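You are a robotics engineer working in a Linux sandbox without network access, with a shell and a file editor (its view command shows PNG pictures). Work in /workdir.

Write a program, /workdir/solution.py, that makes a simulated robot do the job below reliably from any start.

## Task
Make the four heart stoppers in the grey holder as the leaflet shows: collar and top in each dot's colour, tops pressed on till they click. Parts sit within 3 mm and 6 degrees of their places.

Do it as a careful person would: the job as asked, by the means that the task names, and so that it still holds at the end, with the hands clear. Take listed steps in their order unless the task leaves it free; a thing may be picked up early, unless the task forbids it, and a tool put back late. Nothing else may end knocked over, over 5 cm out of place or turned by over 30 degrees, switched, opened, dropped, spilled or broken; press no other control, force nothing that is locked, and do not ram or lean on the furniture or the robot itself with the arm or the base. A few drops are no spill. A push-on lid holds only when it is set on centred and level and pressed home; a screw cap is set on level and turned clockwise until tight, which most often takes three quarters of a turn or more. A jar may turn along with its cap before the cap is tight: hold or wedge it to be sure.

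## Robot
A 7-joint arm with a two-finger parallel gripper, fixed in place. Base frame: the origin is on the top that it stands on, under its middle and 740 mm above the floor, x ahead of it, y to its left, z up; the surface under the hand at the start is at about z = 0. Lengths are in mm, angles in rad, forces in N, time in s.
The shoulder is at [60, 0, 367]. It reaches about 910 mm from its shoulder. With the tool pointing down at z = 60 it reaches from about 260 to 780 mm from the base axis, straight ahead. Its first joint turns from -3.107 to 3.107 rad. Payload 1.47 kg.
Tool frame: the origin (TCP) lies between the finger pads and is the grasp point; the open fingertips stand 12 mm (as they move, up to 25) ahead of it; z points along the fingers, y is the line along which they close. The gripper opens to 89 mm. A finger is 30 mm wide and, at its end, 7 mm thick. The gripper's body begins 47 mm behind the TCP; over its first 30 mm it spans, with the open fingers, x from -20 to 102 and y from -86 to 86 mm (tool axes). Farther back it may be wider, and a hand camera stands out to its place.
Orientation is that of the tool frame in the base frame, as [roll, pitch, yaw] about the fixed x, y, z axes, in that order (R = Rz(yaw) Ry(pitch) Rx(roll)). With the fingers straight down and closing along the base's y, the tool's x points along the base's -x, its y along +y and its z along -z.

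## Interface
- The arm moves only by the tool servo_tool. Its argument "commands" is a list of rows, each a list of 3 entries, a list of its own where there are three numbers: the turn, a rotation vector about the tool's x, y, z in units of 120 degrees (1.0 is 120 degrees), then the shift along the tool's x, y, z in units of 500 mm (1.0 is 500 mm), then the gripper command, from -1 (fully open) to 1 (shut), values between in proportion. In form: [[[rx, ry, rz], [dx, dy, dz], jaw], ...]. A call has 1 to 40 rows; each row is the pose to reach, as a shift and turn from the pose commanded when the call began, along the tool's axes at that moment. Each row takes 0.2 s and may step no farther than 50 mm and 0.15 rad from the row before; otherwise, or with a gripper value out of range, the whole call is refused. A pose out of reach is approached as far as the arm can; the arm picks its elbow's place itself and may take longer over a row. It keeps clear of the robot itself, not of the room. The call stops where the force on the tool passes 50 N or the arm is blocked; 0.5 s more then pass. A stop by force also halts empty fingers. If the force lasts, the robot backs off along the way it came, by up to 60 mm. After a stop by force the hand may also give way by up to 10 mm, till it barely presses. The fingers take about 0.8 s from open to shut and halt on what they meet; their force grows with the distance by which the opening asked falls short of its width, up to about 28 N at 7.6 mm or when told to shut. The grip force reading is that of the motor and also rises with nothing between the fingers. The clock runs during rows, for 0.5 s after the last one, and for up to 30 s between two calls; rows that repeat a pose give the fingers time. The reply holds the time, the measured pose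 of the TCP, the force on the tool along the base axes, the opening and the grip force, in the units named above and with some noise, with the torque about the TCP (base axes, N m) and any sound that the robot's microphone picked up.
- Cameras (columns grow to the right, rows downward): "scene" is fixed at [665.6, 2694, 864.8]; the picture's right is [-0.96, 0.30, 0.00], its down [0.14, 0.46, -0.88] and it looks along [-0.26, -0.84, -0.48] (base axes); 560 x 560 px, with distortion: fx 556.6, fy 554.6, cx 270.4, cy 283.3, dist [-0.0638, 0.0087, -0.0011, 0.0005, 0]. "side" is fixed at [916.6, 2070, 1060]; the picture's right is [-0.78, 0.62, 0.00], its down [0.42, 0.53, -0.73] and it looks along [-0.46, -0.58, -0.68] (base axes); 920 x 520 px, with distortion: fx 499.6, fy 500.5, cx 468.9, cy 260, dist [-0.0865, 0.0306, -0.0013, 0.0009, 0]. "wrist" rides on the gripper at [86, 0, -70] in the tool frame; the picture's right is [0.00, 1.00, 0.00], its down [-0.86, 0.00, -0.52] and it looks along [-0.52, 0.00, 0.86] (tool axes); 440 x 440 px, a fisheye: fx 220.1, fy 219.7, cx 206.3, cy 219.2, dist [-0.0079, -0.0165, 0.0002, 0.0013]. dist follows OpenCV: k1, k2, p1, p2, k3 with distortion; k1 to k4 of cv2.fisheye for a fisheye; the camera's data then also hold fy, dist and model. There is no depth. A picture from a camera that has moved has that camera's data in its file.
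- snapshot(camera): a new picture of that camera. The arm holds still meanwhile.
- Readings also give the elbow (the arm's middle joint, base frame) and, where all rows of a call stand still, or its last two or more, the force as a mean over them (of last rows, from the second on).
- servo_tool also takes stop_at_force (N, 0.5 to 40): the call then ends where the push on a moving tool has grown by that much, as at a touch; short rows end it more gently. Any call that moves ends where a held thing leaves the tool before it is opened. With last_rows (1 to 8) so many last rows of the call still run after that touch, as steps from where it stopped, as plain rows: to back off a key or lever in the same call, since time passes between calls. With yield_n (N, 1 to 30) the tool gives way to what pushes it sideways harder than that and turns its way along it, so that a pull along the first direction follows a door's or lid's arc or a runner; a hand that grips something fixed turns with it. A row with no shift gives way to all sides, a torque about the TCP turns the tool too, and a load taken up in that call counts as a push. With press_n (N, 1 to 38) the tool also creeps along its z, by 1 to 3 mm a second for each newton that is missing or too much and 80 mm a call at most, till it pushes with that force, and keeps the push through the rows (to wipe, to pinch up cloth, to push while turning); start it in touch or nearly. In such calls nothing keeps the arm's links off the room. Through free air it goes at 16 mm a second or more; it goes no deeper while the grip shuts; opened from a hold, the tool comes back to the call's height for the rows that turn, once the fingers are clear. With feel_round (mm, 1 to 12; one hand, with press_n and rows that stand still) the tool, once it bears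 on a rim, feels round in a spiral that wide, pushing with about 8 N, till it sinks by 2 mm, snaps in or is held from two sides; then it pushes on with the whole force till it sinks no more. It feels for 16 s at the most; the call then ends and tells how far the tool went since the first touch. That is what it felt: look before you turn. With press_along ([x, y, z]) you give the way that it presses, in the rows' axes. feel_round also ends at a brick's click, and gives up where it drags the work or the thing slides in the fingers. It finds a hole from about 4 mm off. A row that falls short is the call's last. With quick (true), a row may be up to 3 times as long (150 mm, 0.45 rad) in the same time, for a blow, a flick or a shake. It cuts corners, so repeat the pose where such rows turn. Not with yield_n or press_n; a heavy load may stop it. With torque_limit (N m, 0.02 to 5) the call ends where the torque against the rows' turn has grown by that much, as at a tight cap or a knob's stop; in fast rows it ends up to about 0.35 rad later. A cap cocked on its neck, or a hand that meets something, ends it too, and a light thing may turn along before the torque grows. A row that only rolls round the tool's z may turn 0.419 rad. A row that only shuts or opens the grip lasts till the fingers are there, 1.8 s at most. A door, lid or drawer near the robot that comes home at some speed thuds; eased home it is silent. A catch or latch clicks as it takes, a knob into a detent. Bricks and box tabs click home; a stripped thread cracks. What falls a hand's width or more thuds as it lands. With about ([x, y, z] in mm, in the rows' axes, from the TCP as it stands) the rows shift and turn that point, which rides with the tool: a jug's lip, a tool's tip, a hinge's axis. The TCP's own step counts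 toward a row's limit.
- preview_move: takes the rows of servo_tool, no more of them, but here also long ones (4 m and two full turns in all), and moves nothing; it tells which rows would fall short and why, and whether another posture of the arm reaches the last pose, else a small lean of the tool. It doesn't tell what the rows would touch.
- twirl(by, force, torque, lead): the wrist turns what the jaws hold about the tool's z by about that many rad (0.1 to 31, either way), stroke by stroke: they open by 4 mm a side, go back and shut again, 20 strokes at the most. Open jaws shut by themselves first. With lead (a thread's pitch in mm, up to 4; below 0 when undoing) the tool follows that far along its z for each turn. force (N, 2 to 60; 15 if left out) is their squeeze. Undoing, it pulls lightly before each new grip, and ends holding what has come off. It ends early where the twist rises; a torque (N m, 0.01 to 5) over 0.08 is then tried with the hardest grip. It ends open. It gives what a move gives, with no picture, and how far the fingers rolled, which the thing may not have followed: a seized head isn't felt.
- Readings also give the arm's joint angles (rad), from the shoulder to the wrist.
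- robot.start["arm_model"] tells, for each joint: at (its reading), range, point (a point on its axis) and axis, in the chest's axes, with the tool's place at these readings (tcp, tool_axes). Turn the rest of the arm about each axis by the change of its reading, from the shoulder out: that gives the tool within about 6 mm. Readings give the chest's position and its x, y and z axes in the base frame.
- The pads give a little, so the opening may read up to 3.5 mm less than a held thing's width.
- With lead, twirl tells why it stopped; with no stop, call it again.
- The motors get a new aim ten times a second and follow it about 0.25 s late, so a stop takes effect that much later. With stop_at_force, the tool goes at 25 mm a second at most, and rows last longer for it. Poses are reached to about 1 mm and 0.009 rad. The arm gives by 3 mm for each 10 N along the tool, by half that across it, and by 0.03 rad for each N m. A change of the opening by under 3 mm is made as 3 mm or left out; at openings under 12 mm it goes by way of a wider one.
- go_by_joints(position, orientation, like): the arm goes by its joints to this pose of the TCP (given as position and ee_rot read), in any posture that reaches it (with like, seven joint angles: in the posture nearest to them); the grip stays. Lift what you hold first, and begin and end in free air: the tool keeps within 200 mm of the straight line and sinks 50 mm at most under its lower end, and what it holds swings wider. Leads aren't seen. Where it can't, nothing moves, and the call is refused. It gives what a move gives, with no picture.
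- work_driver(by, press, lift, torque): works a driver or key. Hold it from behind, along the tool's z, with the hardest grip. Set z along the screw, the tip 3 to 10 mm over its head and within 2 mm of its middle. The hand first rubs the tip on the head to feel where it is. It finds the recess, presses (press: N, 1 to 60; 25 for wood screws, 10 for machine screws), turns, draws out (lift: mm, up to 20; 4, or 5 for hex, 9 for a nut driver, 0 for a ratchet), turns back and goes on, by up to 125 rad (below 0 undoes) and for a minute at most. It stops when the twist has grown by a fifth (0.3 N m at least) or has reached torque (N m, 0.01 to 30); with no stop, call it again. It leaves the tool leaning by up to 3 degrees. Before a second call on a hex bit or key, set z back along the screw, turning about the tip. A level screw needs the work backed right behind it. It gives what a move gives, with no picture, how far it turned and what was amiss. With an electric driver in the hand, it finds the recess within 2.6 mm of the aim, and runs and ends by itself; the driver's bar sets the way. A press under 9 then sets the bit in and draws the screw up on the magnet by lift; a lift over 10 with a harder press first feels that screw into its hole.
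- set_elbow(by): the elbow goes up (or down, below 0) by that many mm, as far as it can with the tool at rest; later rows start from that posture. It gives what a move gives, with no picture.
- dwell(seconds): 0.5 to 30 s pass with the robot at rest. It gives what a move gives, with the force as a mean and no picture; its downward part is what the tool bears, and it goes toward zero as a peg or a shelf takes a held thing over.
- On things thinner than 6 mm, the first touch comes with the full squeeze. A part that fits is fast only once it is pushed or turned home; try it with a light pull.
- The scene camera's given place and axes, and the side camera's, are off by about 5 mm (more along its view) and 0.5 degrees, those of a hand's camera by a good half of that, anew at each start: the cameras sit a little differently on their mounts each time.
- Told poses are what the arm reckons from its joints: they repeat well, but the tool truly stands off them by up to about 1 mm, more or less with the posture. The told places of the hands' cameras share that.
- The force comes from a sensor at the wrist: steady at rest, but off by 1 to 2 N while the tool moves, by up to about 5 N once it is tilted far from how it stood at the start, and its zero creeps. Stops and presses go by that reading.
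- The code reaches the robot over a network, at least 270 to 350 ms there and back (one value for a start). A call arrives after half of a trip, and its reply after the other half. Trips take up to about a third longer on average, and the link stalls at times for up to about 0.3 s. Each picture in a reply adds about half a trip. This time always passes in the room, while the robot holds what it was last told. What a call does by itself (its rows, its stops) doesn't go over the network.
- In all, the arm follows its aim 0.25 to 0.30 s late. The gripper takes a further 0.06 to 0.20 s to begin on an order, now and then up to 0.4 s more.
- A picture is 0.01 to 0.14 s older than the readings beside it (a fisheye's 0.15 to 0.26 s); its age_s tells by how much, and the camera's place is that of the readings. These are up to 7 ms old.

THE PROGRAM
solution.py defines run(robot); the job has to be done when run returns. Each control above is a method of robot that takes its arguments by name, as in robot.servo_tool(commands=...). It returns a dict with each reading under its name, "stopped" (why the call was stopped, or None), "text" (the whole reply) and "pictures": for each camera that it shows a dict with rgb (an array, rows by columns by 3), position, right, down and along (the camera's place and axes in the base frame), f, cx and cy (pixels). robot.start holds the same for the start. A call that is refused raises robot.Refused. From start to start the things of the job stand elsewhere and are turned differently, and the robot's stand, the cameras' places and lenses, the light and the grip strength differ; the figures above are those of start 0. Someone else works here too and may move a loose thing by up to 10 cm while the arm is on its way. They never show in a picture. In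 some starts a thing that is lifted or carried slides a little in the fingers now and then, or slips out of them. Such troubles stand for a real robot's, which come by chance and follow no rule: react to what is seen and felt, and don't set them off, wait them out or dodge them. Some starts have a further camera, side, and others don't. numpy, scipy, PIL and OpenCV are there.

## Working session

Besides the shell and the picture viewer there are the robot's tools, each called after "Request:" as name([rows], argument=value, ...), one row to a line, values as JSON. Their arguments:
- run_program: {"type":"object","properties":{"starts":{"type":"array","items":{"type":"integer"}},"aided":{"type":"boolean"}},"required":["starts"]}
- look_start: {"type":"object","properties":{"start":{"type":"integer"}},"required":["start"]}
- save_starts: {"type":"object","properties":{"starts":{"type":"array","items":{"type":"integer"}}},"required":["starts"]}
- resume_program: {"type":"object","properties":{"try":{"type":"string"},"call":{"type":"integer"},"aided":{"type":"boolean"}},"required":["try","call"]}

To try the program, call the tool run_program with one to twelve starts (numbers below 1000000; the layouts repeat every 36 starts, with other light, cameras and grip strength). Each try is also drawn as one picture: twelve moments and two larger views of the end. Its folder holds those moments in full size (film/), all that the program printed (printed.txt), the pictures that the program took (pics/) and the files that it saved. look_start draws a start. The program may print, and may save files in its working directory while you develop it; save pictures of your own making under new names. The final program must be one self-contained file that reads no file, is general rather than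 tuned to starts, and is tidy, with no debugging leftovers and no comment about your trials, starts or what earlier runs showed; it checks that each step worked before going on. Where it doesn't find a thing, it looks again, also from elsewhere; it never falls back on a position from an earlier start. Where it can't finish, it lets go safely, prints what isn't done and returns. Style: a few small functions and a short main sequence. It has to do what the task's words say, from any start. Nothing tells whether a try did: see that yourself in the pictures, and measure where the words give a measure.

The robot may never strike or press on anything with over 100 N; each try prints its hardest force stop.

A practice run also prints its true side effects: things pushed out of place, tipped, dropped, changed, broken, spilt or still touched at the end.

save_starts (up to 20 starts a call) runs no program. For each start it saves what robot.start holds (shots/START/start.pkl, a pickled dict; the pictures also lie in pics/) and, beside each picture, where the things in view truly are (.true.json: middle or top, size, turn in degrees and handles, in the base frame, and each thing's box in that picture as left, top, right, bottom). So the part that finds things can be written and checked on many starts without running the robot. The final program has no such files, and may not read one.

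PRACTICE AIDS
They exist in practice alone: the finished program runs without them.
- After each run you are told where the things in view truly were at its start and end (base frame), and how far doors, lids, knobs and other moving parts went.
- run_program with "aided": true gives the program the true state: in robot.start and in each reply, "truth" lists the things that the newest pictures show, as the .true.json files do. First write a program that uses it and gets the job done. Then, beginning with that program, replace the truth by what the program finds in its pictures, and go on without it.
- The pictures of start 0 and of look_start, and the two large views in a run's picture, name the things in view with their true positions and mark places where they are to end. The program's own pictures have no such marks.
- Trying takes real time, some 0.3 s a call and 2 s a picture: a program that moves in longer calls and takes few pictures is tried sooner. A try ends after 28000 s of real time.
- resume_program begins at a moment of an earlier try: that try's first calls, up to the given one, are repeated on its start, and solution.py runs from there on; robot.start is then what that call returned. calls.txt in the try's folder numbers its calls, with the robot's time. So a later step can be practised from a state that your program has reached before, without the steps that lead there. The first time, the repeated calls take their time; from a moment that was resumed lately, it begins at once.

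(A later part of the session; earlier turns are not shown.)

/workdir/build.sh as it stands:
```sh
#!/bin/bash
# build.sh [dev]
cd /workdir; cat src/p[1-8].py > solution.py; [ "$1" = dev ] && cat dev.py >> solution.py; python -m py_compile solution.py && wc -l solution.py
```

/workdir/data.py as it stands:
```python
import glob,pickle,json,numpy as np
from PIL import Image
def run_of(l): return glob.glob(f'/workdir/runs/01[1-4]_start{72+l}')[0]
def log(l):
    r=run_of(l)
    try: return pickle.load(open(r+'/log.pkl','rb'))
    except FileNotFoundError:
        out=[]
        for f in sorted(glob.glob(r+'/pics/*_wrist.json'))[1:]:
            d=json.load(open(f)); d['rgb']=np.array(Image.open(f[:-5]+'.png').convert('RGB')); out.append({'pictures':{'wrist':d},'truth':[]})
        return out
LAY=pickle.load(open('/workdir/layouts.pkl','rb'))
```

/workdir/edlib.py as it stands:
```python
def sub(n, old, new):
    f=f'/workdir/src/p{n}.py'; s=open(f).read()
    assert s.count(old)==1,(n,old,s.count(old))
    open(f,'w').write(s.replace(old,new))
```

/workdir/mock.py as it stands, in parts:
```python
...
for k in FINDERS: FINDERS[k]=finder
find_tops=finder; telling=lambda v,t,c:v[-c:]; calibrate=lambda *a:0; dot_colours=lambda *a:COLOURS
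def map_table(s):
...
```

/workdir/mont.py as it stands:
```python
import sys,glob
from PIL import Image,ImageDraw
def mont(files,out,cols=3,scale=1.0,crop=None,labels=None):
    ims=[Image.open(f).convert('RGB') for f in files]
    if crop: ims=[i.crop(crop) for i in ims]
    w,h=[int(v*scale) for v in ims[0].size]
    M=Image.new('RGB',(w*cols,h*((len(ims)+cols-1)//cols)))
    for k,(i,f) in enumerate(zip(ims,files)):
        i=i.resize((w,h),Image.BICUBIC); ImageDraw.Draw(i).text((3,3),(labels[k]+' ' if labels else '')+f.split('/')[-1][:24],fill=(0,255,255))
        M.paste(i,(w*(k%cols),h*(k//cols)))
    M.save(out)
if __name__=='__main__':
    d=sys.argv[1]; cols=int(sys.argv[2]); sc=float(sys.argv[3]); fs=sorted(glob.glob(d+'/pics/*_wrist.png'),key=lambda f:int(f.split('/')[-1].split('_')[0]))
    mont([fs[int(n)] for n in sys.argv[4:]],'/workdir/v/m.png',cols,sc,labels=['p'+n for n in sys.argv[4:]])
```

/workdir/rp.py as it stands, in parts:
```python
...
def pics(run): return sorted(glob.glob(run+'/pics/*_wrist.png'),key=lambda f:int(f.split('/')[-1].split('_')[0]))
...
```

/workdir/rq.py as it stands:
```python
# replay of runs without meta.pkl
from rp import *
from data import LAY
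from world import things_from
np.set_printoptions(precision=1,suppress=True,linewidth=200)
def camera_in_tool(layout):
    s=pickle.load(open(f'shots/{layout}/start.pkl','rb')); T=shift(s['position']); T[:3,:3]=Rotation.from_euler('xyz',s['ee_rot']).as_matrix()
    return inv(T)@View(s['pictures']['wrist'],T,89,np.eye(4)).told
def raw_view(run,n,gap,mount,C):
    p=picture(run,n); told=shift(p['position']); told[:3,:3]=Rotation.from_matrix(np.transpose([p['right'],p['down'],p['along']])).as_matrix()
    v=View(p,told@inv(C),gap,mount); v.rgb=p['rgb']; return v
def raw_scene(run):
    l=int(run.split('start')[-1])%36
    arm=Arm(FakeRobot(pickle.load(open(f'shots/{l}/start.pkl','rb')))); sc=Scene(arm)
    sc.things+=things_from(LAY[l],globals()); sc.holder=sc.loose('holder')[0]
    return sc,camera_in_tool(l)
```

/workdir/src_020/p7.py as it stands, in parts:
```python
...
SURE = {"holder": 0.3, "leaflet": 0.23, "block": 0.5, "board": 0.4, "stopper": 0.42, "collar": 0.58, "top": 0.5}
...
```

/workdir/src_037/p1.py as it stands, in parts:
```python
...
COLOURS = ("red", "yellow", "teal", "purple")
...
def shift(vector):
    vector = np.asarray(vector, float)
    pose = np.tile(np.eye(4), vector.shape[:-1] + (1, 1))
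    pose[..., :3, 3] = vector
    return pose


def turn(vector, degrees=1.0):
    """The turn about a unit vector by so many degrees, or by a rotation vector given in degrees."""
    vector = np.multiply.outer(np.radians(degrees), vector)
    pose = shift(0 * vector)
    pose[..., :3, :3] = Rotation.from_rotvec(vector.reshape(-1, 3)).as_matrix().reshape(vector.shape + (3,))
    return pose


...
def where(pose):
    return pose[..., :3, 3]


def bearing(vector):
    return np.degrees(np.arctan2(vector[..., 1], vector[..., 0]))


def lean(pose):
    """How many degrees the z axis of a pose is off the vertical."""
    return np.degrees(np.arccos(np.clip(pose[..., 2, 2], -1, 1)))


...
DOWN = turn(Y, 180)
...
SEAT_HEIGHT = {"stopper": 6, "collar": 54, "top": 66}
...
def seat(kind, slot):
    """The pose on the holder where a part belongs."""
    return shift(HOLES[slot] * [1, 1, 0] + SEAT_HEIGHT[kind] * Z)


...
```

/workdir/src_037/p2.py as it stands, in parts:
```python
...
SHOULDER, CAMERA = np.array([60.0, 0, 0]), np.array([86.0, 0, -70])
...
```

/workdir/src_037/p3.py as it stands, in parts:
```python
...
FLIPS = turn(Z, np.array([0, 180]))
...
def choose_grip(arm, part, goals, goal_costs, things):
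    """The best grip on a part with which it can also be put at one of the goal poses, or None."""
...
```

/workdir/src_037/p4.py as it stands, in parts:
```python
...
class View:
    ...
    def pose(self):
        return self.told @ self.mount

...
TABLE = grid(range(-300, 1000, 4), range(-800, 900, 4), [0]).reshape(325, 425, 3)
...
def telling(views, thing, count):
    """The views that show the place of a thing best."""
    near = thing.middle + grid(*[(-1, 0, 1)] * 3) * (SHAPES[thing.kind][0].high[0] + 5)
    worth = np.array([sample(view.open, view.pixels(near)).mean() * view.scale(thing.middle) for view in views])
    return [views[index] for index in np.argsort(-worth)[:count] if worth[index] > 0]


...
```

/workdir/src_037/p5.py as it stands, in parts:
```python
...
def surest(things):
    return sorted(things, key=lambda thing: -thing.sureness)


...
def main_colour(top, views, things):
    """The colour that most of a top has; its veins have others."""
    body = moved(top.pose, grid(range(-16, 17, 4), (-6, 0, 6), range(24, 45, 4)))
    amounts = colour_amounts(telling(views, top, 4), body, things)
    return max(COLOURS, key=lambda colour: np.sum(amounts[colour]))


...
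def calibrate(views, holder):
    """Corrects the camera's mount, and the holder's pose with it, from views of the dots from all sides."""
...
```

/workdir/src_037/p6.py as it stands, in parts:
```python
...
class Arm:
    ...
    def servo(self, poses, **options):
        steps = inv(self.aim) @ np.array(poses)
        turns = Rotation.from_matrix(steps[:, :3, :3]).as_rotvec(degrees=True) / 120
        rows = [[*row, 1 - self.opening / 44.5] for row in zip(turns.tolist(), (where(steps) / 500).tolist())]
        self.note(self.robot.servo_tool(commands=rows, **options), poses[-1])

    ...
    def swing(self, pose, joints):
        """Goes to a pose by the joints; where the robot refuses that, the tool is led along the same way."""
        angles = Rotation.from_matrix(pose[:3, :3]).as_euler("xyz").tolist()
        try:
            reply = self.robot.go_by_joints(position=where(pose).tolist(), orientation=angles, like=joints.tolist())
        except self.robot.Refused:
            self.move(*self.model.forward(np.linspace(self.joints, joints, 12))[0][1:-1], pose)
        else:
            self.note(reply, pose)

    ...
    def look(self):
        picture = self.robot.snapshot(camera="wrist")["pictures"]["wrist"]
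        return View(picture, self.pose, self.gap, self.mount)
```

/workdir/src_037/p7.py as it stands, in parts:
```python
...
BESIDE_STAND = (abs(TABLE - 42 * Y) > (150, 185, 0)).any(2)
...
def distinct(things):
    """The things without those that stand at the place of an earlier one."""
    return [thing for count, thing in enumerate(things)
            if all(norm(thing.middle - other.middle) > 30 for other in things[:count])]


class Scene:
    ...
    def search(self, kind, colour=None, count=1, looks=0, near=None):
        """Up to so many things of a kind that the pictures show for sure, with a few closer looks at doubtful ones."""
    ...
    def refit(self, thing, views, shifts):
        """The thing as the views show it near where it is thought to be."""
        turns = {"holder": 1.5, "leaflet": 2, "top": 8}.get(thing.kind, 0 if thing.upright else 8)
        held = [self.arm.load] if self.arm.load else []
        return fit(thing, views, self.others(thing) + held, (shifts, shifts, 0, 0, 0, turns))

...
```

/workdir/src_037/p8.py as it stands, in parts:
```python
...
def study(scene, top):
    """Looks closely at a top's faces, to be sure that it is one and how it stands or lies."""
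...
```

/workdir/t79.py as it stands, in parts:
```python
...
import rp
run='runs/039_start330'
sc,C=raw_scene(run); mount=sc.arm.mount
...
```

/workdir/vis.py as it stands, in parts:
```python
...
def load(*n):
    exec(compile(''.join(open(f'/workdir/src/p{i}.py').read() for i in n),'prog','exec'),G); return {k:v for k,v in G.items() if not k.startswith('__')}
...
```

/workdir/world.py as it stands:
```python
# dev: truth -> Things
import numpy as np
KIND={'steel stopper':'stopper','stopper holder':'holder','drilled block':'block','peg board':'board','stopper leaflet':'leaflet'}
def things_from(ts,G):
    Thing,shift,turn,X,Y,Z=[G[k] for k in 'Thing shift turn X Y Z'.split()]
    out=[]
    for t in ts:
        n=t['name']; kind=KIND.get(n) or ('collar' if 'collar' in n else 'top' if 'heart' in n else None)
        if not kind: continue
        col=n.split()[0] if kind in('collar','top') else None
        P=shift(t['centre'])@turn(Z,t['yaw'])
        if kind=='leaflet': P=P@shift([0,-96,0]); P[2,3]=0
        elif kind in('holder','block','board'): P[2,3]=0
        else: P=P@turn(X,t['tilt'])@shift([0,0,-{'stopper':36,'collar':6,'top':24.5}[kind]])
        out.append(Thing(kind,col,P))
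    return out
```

```bash
cd /workdir && export OMP_NUM_THREADS=1 OPENBLAS_NUM_THREADS=1; cat edlib.py; grep -n "region = " src_032/p7.py; python - <<'E'
from edlib import sub
sub(7,'''        region = BESIDE_STAND & (norm(TABLE - SHOULDER, axis=2) < 920)
        if near is not None:
            region &= norm''','''        region = (norm(TABLE - SHOULDER, axis=2) < 920) & (BESIDE_STAND | bool(colour))
        if near is not None:
            region &= norm''')
sub(7,'''            found = distinct(sorted(found, key=self.trust, reverse=True))
''','''            found = sorted(distinct(surest(found)), key=self.trust, reverse=True)
''')
sub(8,'''    found = scene.search("top", top.colour, looks=1, near=top.middle)
    if not found:
''','''    found = scene.search("top", top.colour, looks=1, near=top.middle)
    same = scene.refit(top, telling(scene.views, top, 4), 3)
    if same.sureness > SURE["top"] and main_colour(same, scene.views, scene.things) == top.colour:
        found = surest(found + [same])
    if not found:
''')
E
cat vis.py | head -20; cat > t80.py <<'E'
from rq import *
run='runs/039_start330'
sc,C=raw_scene(run); mount=sc.arm.mount
V=[raw_view(run,n,0,mount,C) for n in range(1,16)]
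calibrate(V,sc.holder)
top=[t for t in sc.things if t.kind=='top' and t.colour=='teal'][0]
base=[t for t in sc.things if t.kind not in SEAT_HEIGHT]
sc.inspect=lambda *a:None
for ns,gap in (([89,90],45),([128,129],45),([110,111,112,113],0),([152,153],0),(range(91,110),0),(range(182,203),0)):
    sc.things=list(base); sc.views=[raw_view(run,n,gap,mount,C) for n in ns]
    print(ns,[(t.middle,round(t.sureness,2),round(float(lean(t.pose)))) for t in sc.search('top','teal',near=top.middle if len(ns)<5 else None)])
    t=replace(top); sc.things.append(t)
    try: study(sc,t); print('   study',t.middle,lean(t.pose),bearing(t.pose[:3,0]))
    except Setback as e: print('   ',e)
sc.things=base+[top]; sc.colours=COLOURS
goals=sc.holder.pose@seat('top',2)@FLIPS
for dx in (-2,0,2):
    top.pose=shift([163+dx,-90,16])@turn(Z,-123)
    g=choose_grip(sc.arm,top,goals,np.zeros(2),sc.things); print(dx,g and (g.cost,g.width,g.opening,lean(top.pose@g.hold@DOWN)))
E
python t80.py
```

```text
def sub(n, old, new):
    f=f'/workdir/src/p{n}.py'; s=open(f).read()
    assert s.count(old)==1,(n,old,s.count(old))
    open(f,'w').write(s.replace(old,new))
81:            region = region & (abs(moved(inv(support.pose), TABLE)) <= size).all(2)
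93:        region = norm(TABLE - SHOULDER, axis=2) < 920
import pickle,sys,time,numpy as np,cv2
from PIL import Image
from data import *
from world import things_from
G={}
def load(*n):
    exec(compile(''.join(open(f'/workdir/src/p{i}.py').read() for i in n),'prog','exec'),G); return {k:v for k,v in G.items() if not k.startswith('__')}
np.set_printoptions(precision=2,suppress=True,linewidth=200)
def mkview(e,mount):
    p=e['pictures']['wrist']; st=e.get('state')
    if st:
        T=G['shift'](st['position']); T[:3,:3]=G['Rotation'].from_euler('xyz',st['ee_rot']).as_matrix(); gap=st['finger_gap']
    else:
        C=G['shift'](p['position']); C[:3,:3]=np.transpose([p[k] for k in('right','down','along')])
        M=G['shift']([86,0,-70]); M[:3,:3]=np.transpose([[0,1,0],[-.856,0,-.517],[-.517,0,.856]]); T=C@np.linalg.inv(M); gap=0
    v=G['View'](p,T,gap,mount); v.rgb=p['rgb']; return v
def overlay(v,things,sc=1,col=(0,255,255),im=None):
    im=cv2.resize(v.rgb,None,fx=sc,fy=sc,interpolation=cv2.INTER_CUBIC) if im is None else im
    for t in things:
        for s in G['SHAPES'][t.kind]:
[89, 90] [(array([163.1, -89.9,  40.5]), np.float64(0.64), 0)]
   study [163.9 -89.8  41. ] 8.537736462515939e-07 -125.09631154774237
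[128, 129] [(array([160.5, -89.6,  38.7]), np.float64(0.69), 2)]
   study [162.9 -90.   40.5] 8.537736462515939e-07 56.4440160130079
[110, 111, 112, 113] [(array([162.3, -90.2,  40.5]), np.float64(0.62), 0)]
   study [162.2 -90.2  40.5] 8.537736462515939e-07 56.80385825142766
[152, 153] [(array([162.1, -90.2,  40.5]), np.float64(0.6), 0)]
   study [162.1 -90.3  40.5] 0.0 54.98822756829099
range(91, 110) [(array([163.4, -89.5,  40.5]), np.float64(0.62), 0)]
   study [163.  -89.7  40.5] 1.4787793334710982e-06 55.4272543791544
range(182, 203) [(array([162.9, -89.4,  40.5]), np.float64(0.56), 0)]
   study [163.2 -89.2  40.5] 0.0 55.068057749864614
-2 (np.float64(13.672475584917006), np.int64(18), np.int64(28), np.float64(59.99999999999999))
0 (np.float64(12.45479177757464), np.int64(18), np.int64(28), np.float64(59.99999999999999))
2 (np.float64(11.610169853581134), np.int64(18), np.int64(36), np.float64(59.99999999999999))
```

```bash
cd /workdir && export OMP_NUM_THREADS=1 OPENBLAS_NUM_THREADS=1; sed -i 's/^find_tops=finder; /find_tops=finder; main_colour=lambda t,*a:t.colour; /' mock.py; (timeout 500 python mock.py 6 9 > v/m0.txt 2>&1 &) ; timeout 500 python mock.py -e 11 12 > v/m1.txt 2>&1; sleep 5; cat v/m0.txt v/m1.txt | cut -c1-150; ./build.sh; awk 'length>120' solution.py | wc -l; md5sum solution.py; rm -rf src_040; cp -r src src_040
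```

```text
layout 6
   pick red top [ 286. -151.   20.] cost 9.7 w48/66 tilt 20
   pick teal top [163. -90.  41.] cost 11.8 w18/28 tilt 60
All four heart stoppers are made.
   picks 16 calls 279 t 66 [[-315, -215], [-343, -303], [-224, -196], [-133, -200]]
layout 9
   pick purple top [ 211. -350.   10.] cost 9.7 w49/67 tilt 3
All four heart stoppers are made.
   picks 17 calls 299 t 59 [[-295, -322], [-295, -226], [-167, -290], [-175, -386], [-199, -386]]
layout 11
   pick teal top [255. 104.  26.] cost 10.8 w48/66 tilt 17
   slip yellow top
Setback: the yellow top left the fingers
   pick purple top [323. -32.  10.] cost 9.7 w49/67 tilt 20
   slip red collar
Setback: the red collar left the fingers
All four heart stoppers are made.
   picks 20 calls 369 t 87 [[-321, -256], [-225, -248], [-321, -344], [-257, -312], [400, -74], [319, -25]]
layout 12
   moved yellow collar
   pick red top [211. -46.  26.] cost 11.5 w49/67 tilt 30
   pick teal top [ 180. -192.   10.] cost 10.6 w48/66 tilt 27
   moved teal collar
Setback: the teal collar is no longer where it was
   moved purple collar
   slip yellow top
Setback: the yellow top left the fingers
   moved holder
All four heart stoppers are made.
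   picks 19 calls 378 t 85 [[-191, -351], [-100, -371], [-259, -351], [350, 38], [-169, -349], [-284, -238]]
1464 solution.py
0
fc7d5737ea1ee2dc3fcc43ebd4ce8d10  solution.py
```

Request:
run_program(starts=[330,333,335,336,339,340], aided=false)

```text
start 330: the program ran to its end; ended at 1380 s after 558 calls; force stops 0; side effects: none; picture: runs/040_start330/film.png
truly, at the start (base frame, mm): stopper holder middle [418.0, 14.0, 20.0], turned 30.0 degrees; steel stopper middle [512.0, 206.0, 36.0], turned -34.0 degrees; red collar middle [268.0, 102.0, 6.0], turned -153.0 degrees; steel stopper middle [656.0, 194.0, 36.0], turned -179.0 degrees; yellow collar middle [386.0, 292.0, 6.0], turned 107.0 degrees; steel stopper middle [558.0, 339.0, 36.0], turned 161.0 degrees; teal collar middle [365.0, 181.0, 6.0], turned 110.0 degrees; steel stopper middle [276.0, 225.0, 36.0], turned -141.0 degrees; purple collar middle [472.0, 292.0, 6.0], turned 56.0 degrees; red heart top middle [286.0, -151.0, 20.0], turned 45.0 degrees; yellow heart top middle [287.0, 129.0, 15.0], turned -86.0 degrees; teal heart top middle [163.0, -90.0, 41.0], turned -123.0 degrees; purple heart top middle [182.0, -234.0, 10.0], turned -50.0 degrees; drilled block middle [607.0, 122.0, 19.0], turned -135.0 degrees; tall poured block middle [709.0, 458.0, 21.0], turned -35.0 degrees
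truly, at the end (base frame, mm): stopper holder middle [418.0, 14.0, 20.0], turned 30.0 degrees; steel stopper middle [495.0, 66.0, 42.0], turned -47.0 degrees; red collar middle [334.0, -27.0, 60.0], turned 162.0 degrees; steel stopper middle [334.0, -27.0, 42.0], turned 136.0 degrees; yellow collar middle [388.0, 4.0, 60.0], turned 77.0 degrees; steel stopper middle [441.0, 34.0, 42.0], turned 148.0 degrees; teal collar middle [441.0, 34.0, 60.0], turned 95.0 degrees; steel stopper middle [387.0, 3.0, 42.0], turned 174.0 degrees; purple collar middle [495.0, 66.0, 60.0], turned 12.0 degrees; red heart top middle [334.0, -27.0, 91.0], turned 30.0 degrees; yellow heart top middle [387.0, 3.0, 91.0], turned 30.0 degrees; teal heart top middle [441.0, 34.0, 91.0], turned -149.0 degrees; purple heart top middle [495.0, 66.0, 91.0], turned 30.0 degrees; stopper leaflet middle [599.0, -138.0, 133.0], turned -132.0 degrees; peg board middle [223.0, -97.0, 14.0], turned -138.0 degrees; drilled block middle [607.0, 122.0, 19.0], turned -135.0 degrees
Setback: the teal top could not be gripped
Setback: the teal top could not be gripped
All four heart stoppers are made.

start 333: the program ran to its end; ended at 1032 s after 419 calls; force stops 0; side effects: none; picture: runs/040_start333/film.png
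truly, at the start (base frame, mm): stopper holder middle [303.0, -210.0, 20.0], turned 175.0 degrees; steel stopper middle [404.0, -298.0, 36.0], turned -69.0 degrees; red collar middle [316.0, -32.0, 6.0], turned 149.0 degrees; steel stopper middle [555.0, -170.0, 36.0], turned -150.0 degrees; yellow collar middle [612.0, -361.0, 6.0], turned -136.0 degrees; steel stopper middle [644.0, -200.0, 36.0], turned -60.0 degrees; teal collar middle [386.0, -44.0, 6.0], turned 78.0 degrees; steel stopper middle [525.0, 75.0, 36.0], turned 152.0 degrees; purple collar middle [339.0, -310.0, 6.0], turned 147.0 degrees; red heart top middle [29.0, -196.0, 26.0], turned 17.0 degrees; yellow heart top middle [123.0, -246.0, 18.0], turned -30.0 degrees; teal heart top middle [-31.0, -292.0, 10.0], turned 154.0 degrees; purple heart top middle [211.0, -350.0, 10.0], turned 87.0 degrees; stopper leaflet middle [300.0, -482.0, 133.0], turned 180.0 degrees; drilled block middle [515.0, -293.0, 19.0], turned 180.0 degrees
truly, at the end (base frame, mm): stopper holder middle [303.0, -210.0, 20.0], turned 175.0 degrees; steel stopper middle [210.0, -209.0, 42.0], turned -43.0 degrees; red collar middle [395.0, -224.0, 60.0], turned 144.0 degrees; steel stopper middle [394.0, -224.0, 42.0], turned -170.0 degrees; yellow collar middle [332.0, -219.0, 60.0], turned -155.0 degrees; steel stopper middle [333.0, -219.0, 42.0], turned -95.0 degrees; teal collar middle [273.0, -215.0, 60.0], turned 14.0 degrees; steel stopper middle [272.0, -214.0, 42.0], turned 86.0 degrees; purple collar middle [210.0, -209.0, 60.0], turned 116.0 degrees; red heart top middle [394.0, -224.0, 91.0], turned 175.0 degrees; yellow heart top middle [333.0, -219.0, 91.0], turned -4.0 degrees; teal heart top middle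 [272.0, -214.0, 91.0], turned -4.0 degrees; purple heart top middle [210.0, -209.0, 91.0], turned -5.0 degrees; drilled block middle [515.0, -293.0, 19.0], turned 180.0 degrees; stopper leaflet middle [300.0, -482.0, 133.0], turned 180.0 degrees; peg board middle [47.0, -193.0, 14.0], turned 178.0 degrees
All four heart stoppers are made.

start 335: the program ran to its end; ended at 1164 s after 479 calls; force stops 0; side effects: none; picture: runs/040_start335/film.png
truly, at the start (base frame, mm): stopper holder middle [241.0, 299.0, 20.0], turned -84.0 degrees; steel stopper middle [209.0, 506.0, 36.0], turned -20.0 degrees; red collar middle [143.0, 319.0, 6.0], turned -78.0 degrees; steel stopper middle [364.0, 125.0, 36.0], turned -133.0 degrees; yellow collar middle [365.0, 626.0, 6.0], turned -90.0 degrees; steel stopper middle [122.0, 270.0, 36.0], turned 6.0 degrees; teal collar middle [342.0, 301.0, 6.0], turned 76.0 degrees; steel stopper middle [239.0, 663.0, 36.0], turned 40.0 degrees; purple collar middle [84.0, 479.0, 6.0], turned -93.0 degrees; red heart top middle [319.0, 127.0, 15.0], turned -77.0 degrees; yellow heart top middle [77.0, 347.0, 10.0], turned 172.0 degrees; teal heart top middle [255.0, 104.0, 26.0], turned -83.0 degrees; purple heart top middle [323.0, -32.0, 10.0], turned 156.0 degrees; peg board middle [232.0, 47.0, 14.0], turned -96.0 degrees
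truly, at the end (base frame, mm): stopper holder middle [241.0, 299.0, 20.0], turned -84.0 degrees; steel stopper middle [245.0, 330.0, 42.0], turned -47.0 degrees; red collar middle [238.0, 391.0, 60.0], turned -118.0 degrees; steel stopper middle [238.0, 391.0, 42.0], turned -112.0 degrees; yellow collar middle [245.0, 330.0, 60.0], turned -99.0 degrees; steel stopper middle [257.0, 207.0, 42.0], turned -16.0 degrees; teal collar middle [251.0, 267.0, 60.0], turned 81.0 degrees; steel stopper middle [251.0, 268.0, 42.0], turned 120.0 degrees; purple collar middle [257.0, 207.0, 60.0], turned -117.0 degrees; red heart top middle [238.0, 391.0, 91.0], turned -85.0 degrees; yellow heart top middle [245.0, 330.0, 91.0], turned -85.0 degrees; teal heart top middle [251.0, 268.0, 91.0], turned -85.0 degrees; purple heart top middle [256.0, 207.0, 91.0], turned -84.0 degrees; stopper leaflet middle [525.0, 287.0, 133.0], turned -90.0 degrees; drilled block middle [343.0, 515.0, 19.0], turned -90.0 degrees; peg board middle [232.0, 47.0, 14.0], turned -96.0 degrees
All four heart stoppers are made.

start 336: the program ran to its end; ended at 1297 s after 541 calls; force stops 0; side effects: none; picture: runs/040_start336/film.png
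truly, at the start (base frame, mm): stopper holder middle [382.0, 117.0, 20.0], turned -127.0 degrees; steel stopper middle [470.0, 443.0, 36.0], turned -8.0 degrees; red collar middle [464.0, 282.0, 6.0], turned 77.0 degrees; steel stopper middle [521.0, 230.0, 36.0], turned 6.0 degrees; yellow collar middle [408.0, 428.0, 6.0], turned -158.0 degrees; steel stopper middle [536.0, 334.0, 36.0], turned -45.0 degrees; teal collar middle [481.0, 67.0, 6.0], turned -101.0 degrees; steel stopper middle [325.0, 300.0, 36.0], turned -150.0 degrees; purple collar middle [310.0, 170.0, 6.0], turned -70.0 degrees; red heart top middle [211.0, -46.0, 26.0], turned -26.0 degrees; yellow heart top middle [427.0, -45.0, 10.0], turned 176.0 degrees; teal heart top middle [180.0, -192.0, 10.0], turned -140.0 degrees; purple heart top middle [320.0, -159.0, 10.0], turned 155.0 degrees; drilled block middle [607.0, 192.0, 19.0], turned -135.0 degrees; stopper leaflet middle [592.0, -86.0, 133.0], turned -136.0 degrees
truly, at the end (base frame, mm): stopper holder middle [382.0, 117.0, 20.0], turned -127.0 degrees; steel stopper middle [330.0, 39.0, 42.0], turned 15.0 degrees; red collar middle [444.0, 187.0, 60.0], turned 71.0 degrees; steel stopper middle [367.0, 88.0, 42.0], turned 41.0 degrees; yellow collar middle [405.0, 137.0, 60.0], turned 164.0 degrees; steel stopper middle [443.0, 187.0, 42.0], turned -52.0 degrees; teal collar middle [367.0, 88.0, 60.0], turned -111.0 degrees; steel stopper middle [405.0, 137.0, 42.0], turned -172.0 degrees; purple collar middle [331.0, 38.0, 60.0], turned -167.0 degrees; red heart top middle [443.0, 187.0, 91.0], turned -127.0 degrees; yellow heart top middle [405.0, 137.0, 91.0], turned 53.0 degrees; teal heart top middle [367.0, 89.0,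 91.0], turned -127.0 degrees; purple heart top middle [331.0, 39.0, 91.0], turned -127.0 degrees; drilled block middle [607.0, 192.0, 19.0], turned -135.0 degrees; peg board middle [227.0, -46.0, 14.0], turned -149.0 degrees; stopper leaflet middle [592.0, -86.0, 133.0], turned -136.0 degrees
Setback: the red top left the fingers
All four heart stoppers are made.

start 339: the program ran to its end; ended at 1149 s after 464 calls; force stops 0; side effects: none; picture: runs/040_start339/film.png
truly, at the start (base frame, mm): stopper holder middle [302.0, 338.0, 20.0], turned -92.0 degrees; steel stopper middle [530.0, 605.0, 36.0], turned -170.0 degrees; red collar middle [201.0, 452.0, 6.0], turned 137.0 degrees; steel stopper middle [384.0, 459.0, 36.0], turned -138.0 degrees; yellow collar middle [300.0, 540.0, 6.0], turned -123.0 degrees; steel stopper middle [367.0, 691.0, 36.0], turned -128.0 degrees; teal collar middle [275.0, 594.0, 6.0], turned 172.0 degrees; steel stopper middle [152.0, 527.0, 36.0], turned 110.0 degrees; purple collar middle [99.0, 471.0, 6.0], turned -117.0 degrees; red heart top middle [411.0, 236.0, 10.0], turned -147.0 degrees; yellow heart top middle [450.0, 91.0, 10.0], turned -107.0 degrees; teal heart top middle [224.0, 137.0, 26.0], turned -52.0 degrees; purple heart top middle [222.0, 367.0, 10.0], turned -172.0 degrees; drilled block middle [393.0, 565.0, 19.0], turned -90.0 degrees
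truly, at the end (base frame, mm): stopper holder middle [302.0, 338.0, 20.0], turned -92.0 degrees; steel stopper middle [308.0, 306.0, 42.0], turned 67.0 degrees; red collar middle [312.0, 430.0, 60.0], turned 135.0 degrees; steel stopper middle [313.0, 430.0, 42.0], turned -125.0 degrees; yellow collar middle [310.0, 368.0, 60.0], turned -110.0 degrees; steel stopper middle [305.0, 244.0, 42.0], turned 94.0 degrees; teal collar middle [307.0, 306.0, 60.0], turned 155.0 degrees; steel stopper middle [310.0, 368.0, 42.0], turned 106.0 degrees; purple collar middle [305.0, 244.0, 60.0], turned -164.0 degrees; red heart top middle [313.0, 430.0, 91.0], turned 87.0 degrees; yellow heart top middle [310.0, 368.0, 91.0], turned -92.0 degrees; teal heart top middle [308.0, 306.0, 91.0], turned -92.0 degrees; purple heart top middle [305.0, 244.0, 91.0], turned -92.0 degrees; peg board middle [212.0, 101.0, 14.0], turned -110.0 degrees; stopper leaflet middle [582.0, 350.0, 133.0], turned -90.0 degrees
Setback: the red top could not be gripped
All four heart stoppers are made.

start 340: the program ran to its end; ended at 1261 s after 502 calls; force stops 0; side effects: none; picture: runs/040_start340/film.png
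truly, at the start (base frame, mm): stopper holder middle [304.0, 316.0, 20.0], turned -89.0 degrees; steel stopper middle [336.0, 665.0, 36.0], turned -47.0 degrees; red collar middle [202.0, 316.0, 6.0], turned -26.0 degrees; steel stopper middle [299.0, 495.0, 36.0], turned -126.0 degrees; yellow collar middle [436.0, 410.0, 6.0], turned 121.0 degrees; steel stopper middle [185.0, 537.0, 36.0], turned -135.0 degrees; teal collar middle [494.0, 610.0, 6.0], turned -54.0 degrees; steel stopper middle [398.0, 166.0, 36.0], turned 48.0 degrees; purple collar middle [256.0, 575.0, 6.0], turned 175.0 degrees; red heart top middle [275.0, 8.0, 23.0], turned 118.0 degrees; yellow heart top middle [184.0, 305.0, 19.0], turned -67.0 degrees; teal heart top middle [344.0, -5.0, 10.0], turned 60.0 degrees; purple heart top middle [323.0, 77.0, 16.0], turned -136.0 degrees; stopper leaflet middle [586.0, 319.0, 133.0], turned -90.0 degrees; peg board middle [219.0, 73.0, 14.0], turned -111.0 degrees; drilled block middle [393.0, 515.0, 19.0], turned -90.0 degrees
truly, at the end (base frame, mm): stopper holder middle [305.0, 316.0, 20.0], turned -89.0 degrees; steel stopper middle [312.0, 223.0, 42.0], turned 44.0 degrees; red collar middle [308.0, 409.0, 60.0], turned -24.0 degrees; steel stopper middle [311.0, 285.0, 42.0], turned -109.0 degrees; yellow collar middle [309.0, 346.0, 60.0], turned 125.0 degrees; steel stopper middle [309.0, 346.0, 42.0], turned -161.0 degrees; teal collar middle [311.0, 285.0, 60.0], turned 53.0 degrees; steel stopper middle [307.0, 409.0, 42.0], turned 95.0 degrees; purple collar middle [313.0, 223.0, 60.0], turned 147.0 degrees; red heart top middle [307.0, 409.0, 91.0], turned -88.0 degrees; yellow heart top middle [309.0, 347.0, 91.0], turned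 -88.0 degrees; teal heart top middle [311.0, 284.0, 91.0], turned 91.0 degrees; purple heart top middle [312.0, 223.0, 91.0], turned -88.0 degrees; peg board middle [219.0, 73.0, 14.0], turned -112.0 degrees; stopper leaflet middle [586.0, 319.0, 133.0], turned -90.0 degrees; drilled block middle [393.0, 515.0, 19.0], turned -90.0 degrees
Setback: the yellow collar is no longer where it was
All four heart stoppers are made.
```

```bash
cd /workdir && export OMP_NUM_THREADS=1 OPENBLAS_NUM_THREADS=1; python - <<'E'
from rq import *
run='runs/040_start330'
P=pics(run); C=camera_in_tool(6)
T=np.array([163,-90,41]); sel=[]
for n,f in enumerate(P):
    p=json.load(open(f[:-4]+'.json')); told=shift(p['position']); told[:3,:3]=np.transpose([p['right'],p['down'],p['along']]); tool=told@inv(C)
    if norm(where(tool)-T)<150: print(n,where(tool),tool[:3,2].round(2).tolist(),tool[:3,1].round(2).tolist()); sel.append(n)
calls=open(run+'/calls.txt').read().split('\n'); k=0
for c in calls:
    k+='snapshot' in c
    if k in sel[-8:]: print(c.replace('servo_tool','sv').replace('go_by_joints','gj').replace('snapshot',f'snap{k}'),end='; ')
E
```

```text
22 [214.1 -88.8 180.1] [-0.34, 0.0, -0.94] [-0.0, 1.0, 0.0]
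91 [ 198.8 -125.1  181. ] [-0.24, 0.24, -0.94] [-0.22, 0.93, 0.3]
93 [201.6 -31.5 166.6] [-0.48, -0.72, -0.5] [0.84, -0.55, -0.0]
94 [187.9 -53.8 121.7] [-0.5, -0.71, -0.5] [0.81, -0.58, 0.0]
114 [ 200.  -126.6  180.4] [-0.24, 0.24, -0.94] [-0.23, 0.93, 0.3]
134 [ 198.8 -125.4  180.7] [-0.24, 0.24, -0.94] [-0.22, 0.93, 0.3]
136 [200.  -34.2 170.3] [-0.36, -0.54, -0.76] [0.83, -0.55, -0.0]
137 [185.3 -56.5 125.3] [-0.36, -0.54, -0.76] [0.83, -0.55, -0.0]
163 [200.2 -31.5 166.5] [-0.46, -0.73, -0.5] [0.84, -0.54, 0.0]
164 [187.5 -54.3 121.7] [-0.49, -0.71, -0.5] [0.82, -0.57, -0.0]
310 805.8 s snap93; 311 809.3 s sv; 312 809.7 s snap94; 313 813.5 s sv; 314 816.5 s sv; 315 817.7 s sv; 316 819.6 s sv; 317 822.6 s gj; 360 913.1 s snap114; 361 916.7 s gj; 426 1081.2 s snap134; 427 1084.4 s gj; 428 1087.4 s gj; 432 1095.7 s snap136; 433 1099.2 s sv; 434 1099.5 s snap137; 435 1101.8 s sv; 436 1104.2 s sv; 437 1105.5 s sv; 438 1107.3 s sv; 439 1110.6 s gj; 505 1267.2 s snap163; 506 1270.7 s sv; 507 1271.0 s snap164; 508 1276.5 s sv; 509 1278.4 s sv; 510 1281.8 s sv; 511 1283.7 s gj; 512 1285.5 s gj; 
```

```bash
cd /workdir && python mont.py runs/040_start330 3 0.9 94 137 164
```

```text
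(no output)
```

View /workdir/v/m.png

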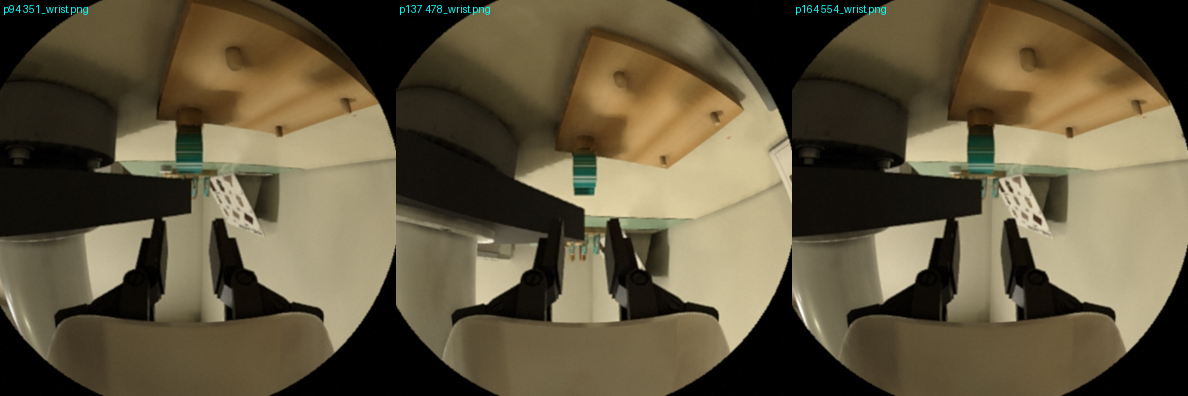

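```bash
cd /workdir && for r in runs/*; do s=${r##*start}; if [ $((s % 36)) = 6 ] && [ -f $r/log.txt ]; then echo "== $r"; grep -A7 "PICK teal top \[16" $r/log.txt | grep -v refit | cut -c1-210 | head -12; fi; done; grep -h -i "robot itself\|own body\|itself" runs/0[23]*/log.txt | cut -c1-220 | head -5
```

```text
== runs/023_start6
[881s p111] PICK teal top [162.  -91.4  40.5] cost 12.1 width 18/28 tilt 50 [ 0.2 -0.1  0.2  2.8 -0.4  1.2 -0.2]
[895s p113] SETBACK the teal top could not be gripped
[898s p113] SURVEY top
[922s p122]   find holder None ['[417.3  12.9  20. ] l0 0.44']
[922s p122]   find leaflet None ['[526.8 -74.9   0. ] l0 0.33']
--
[958s p130] PICK teal top [163.6 -91.5  40.5] cost 16.1 width 18/28 tilt 60 [ 0.4  0.1  0.1  2.7 -0.4  1.3 -0.2]
[990s p132]   gap 18.0
[993s p132] PUT IN 2 [441.3  33.9  66. ] tool tilt 60
[993s p133]   load teal top [441.4  33.7 185.2] lean 0 sure 0.60/538 ERR [-1.6 -0.3  0.2] tilt 0 dyaw -1 by [-0.  0. -0.]
[997s p134]   load teal top [440.6  35.1 136.7] lean 0 sure 0.60/538 ERR [-1.4  0.1 -0.3] tilt 0 dyaw 0 by [-0.2  0.  -0.1]
== runs/030_start150
[1324s p172] PICK teal top [163.  -90.2  40.5] cost 12.3 width 18/28 tilt 60 [ 0.4  0.1  0.1  2.7 -0.4  1.3 -0.2]
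[1358s p174]   gap 18.0
[1361s p174] PUT IN 2 [441.4  34.5  66. ] tool tilt 60
[1361s p175]   load teal top [441.3  35.2 185.9] lean 0 sure 0.67/569 ERR [ 0.3  0.2 -0.1] tilt 0 dyaw 0 by [-0.1 -0.  -0. ]
```

```bash
cd /workdir && grep -A6 "PICK teal top \[162" runs/023_start6/log.txt | cut -c1-200; python - <<'E'
import pickle,numpy as np
for r,a,b in (('runs/023_start6',880,898),('runs/023_start6',975,991),('runs/030_start150',1340,1359)):
    try: P=pickle.load(open(r+'/path.pkl','rb'))
    except Exception as e: print(e); continue
    print(r)
    for p in P:
        if a<=p[2]<=b: print('  ',p[0],p[1][:5],p[2],p[3],np.round(p[4],2).tolist(),p[5],p[6])
E
```

```text
[881s p111] PICK teal top [162.  -91.4  40.5] cost 12.1 width 18/28 tilt 50 [ 0.2 -0.1  0.2  2.8 -0.4  1.2 -0.2]
[885s p112]   refit teal top [162.6 -90.7  40.5] lean 0 sure 0.72/239 ERR [-0.4 -0.7 -0.5] tilt 0 dyaw 1 by [0.6 0.8 0. ]
[889s p113]   refit teal top [162.4 -90.4  40.5] lean 0 sure 0.77/300 ERR [-0.6 -0.4 -0.5] tilt 0 dyaw -2 by [-0.2  0.2  0. ]
[895s p113] SETBACK the teal top could not be gripped
[898s p113] SURVEY top
[922s p122]   find holder None ['[417.3  12.9  20. ] l0 0.44']
[922s p122]   find leaflet None ['[526.8 -74.9   0. ] l0 0.33']
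runs/023_start6
   371 servo 881.4 [390.7, 3.0, 207.7] [0.04, -0.15, 0.02, 2.56, -0.1, 0.9, -0.41] [0.2, -0.1, 0.0] 30.0
   373 servo 883.7 [390.6, 3.0, 207.5] [0.04, -0.15, 0.02, 2.56, -0.1, 0.9, -0.41] [0.2, 0.0, -0.4] 27.2
   374 go_by 885.1 [200.8, -34.9, 164.6] [0.18, -0.12, 0.24, 2.85, -0.42, 1.22, -0.24] [0.4, 0.2, -0.1] 27.2
   376 servo 888.9 [185.0, -54.8, 120.1] [0.14, 0.04, 0.21, 2.91, -0.59, 1.03, -0.13] [0.7, 0.1, 0.1] 27.2
   378 servo 891.5 [181.8, -59.8, 111.2] [0.13, 0.08, 0.19, 2.92, -0.63, 1.0, -0.09] [1.1, 0.1, -0.3] 27.2
   379 servo 894.8 [208.1, -19.9, 205.8] [0.28, -0.25, 0.22, 2.8, -0.35, 1.38, -0.31] [0.5, 0.2, 0.0] 27.2
   380 servo 896.1 [208.0, -19.9, 205.7] [0.28, -0.24, 0.22, 2.8, -0.35, 1.38, -0.31] [0.6, 0.2, -0.2] 27.2
   381 servo 898.0 [208.0, -19.9, 205.7] [0.28, -0.24, 0.22, 2.8, -0.35, 1.38, -0.31] [0.7, 0.0, 0.1] 0.0
runs/023_start6
   423 servo 978.6 [186.9, -53.3, 121.4] [0.42, 0.23, 0.01, 2.79, -0.55, 1.16, -0.07] [0.9, 0.1, 0.0] 28.0
   425 servo 984.5 [174.6, -73.7, 71.6] [0.32, 0.45, -0.02, 2.76, -0.67, 0.99, 0.04] [0.9, 0.3, 0.3] 28.0
   426 servo 986.3 [174.5, -73.7, 71.7] [0.32, 0.45, -0.02, 2.76, -0.67, 0.99, 0.04] [0.7, 0.5, 0.4] 18.0
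   427 servo 989.8 [202.2, -34.3, 166.0] [0.37, 0.09, 0.08, 2.73, -0.44, 1.34, -0.15] [0.7, 0.2, 0.0] 18.0
runs/030_start150
   522 go_by 1340.0 [156.9, -70.8, 164.3] [-0.64, -0.02, 0.35, 2.76, -0.18, 1.3, -0.01] [0.1, 0.2, -0.7] 28.0
   523 go_by 1342.1 [201.5, -30.1, 166.7] [0.27, 0.07, 0.22, 2.74, -0.44, 1.34, -0.15] [0.2, -0.4, -0.7] 28.0
   524 go_by 1343.3 [201.1, -31.1, 166.7] [0.28, 0.08, 0.22, 2.74, -0.45, 1.34, -0.14] [0.1, -0.2, -1.1] 28.0
   526 servo 1347.0 [187.8, -54.7, 121.4] [0.23, 0.24, 0.15, 2.76, -0.56, 1.18, -0.05] [0.0, 0.0, -0.9] 28.0
   528 servo 1352.5 [176.1, -72.3, 71.4] [0.22, 0.46, 0.07, 2.74, -0.7, 1.02, 0.08] [0.2, -0.2, -1.0] 28.0
   529 servo 1354.3 [176.0, -72.3, 71.4] [0.22, 0.46, 0.07, 2.74, -0.7, 1.02, 0.08] [0.0, -0.1, -0.7] 18.0
   530 servo 1357.7 [203.8, -32.7, 167.1] [0.26, 0.09, 0.2, 2.72, -0.44, 1.35, -0.14] [0.4, -0.2, -1.4] 18.0
```

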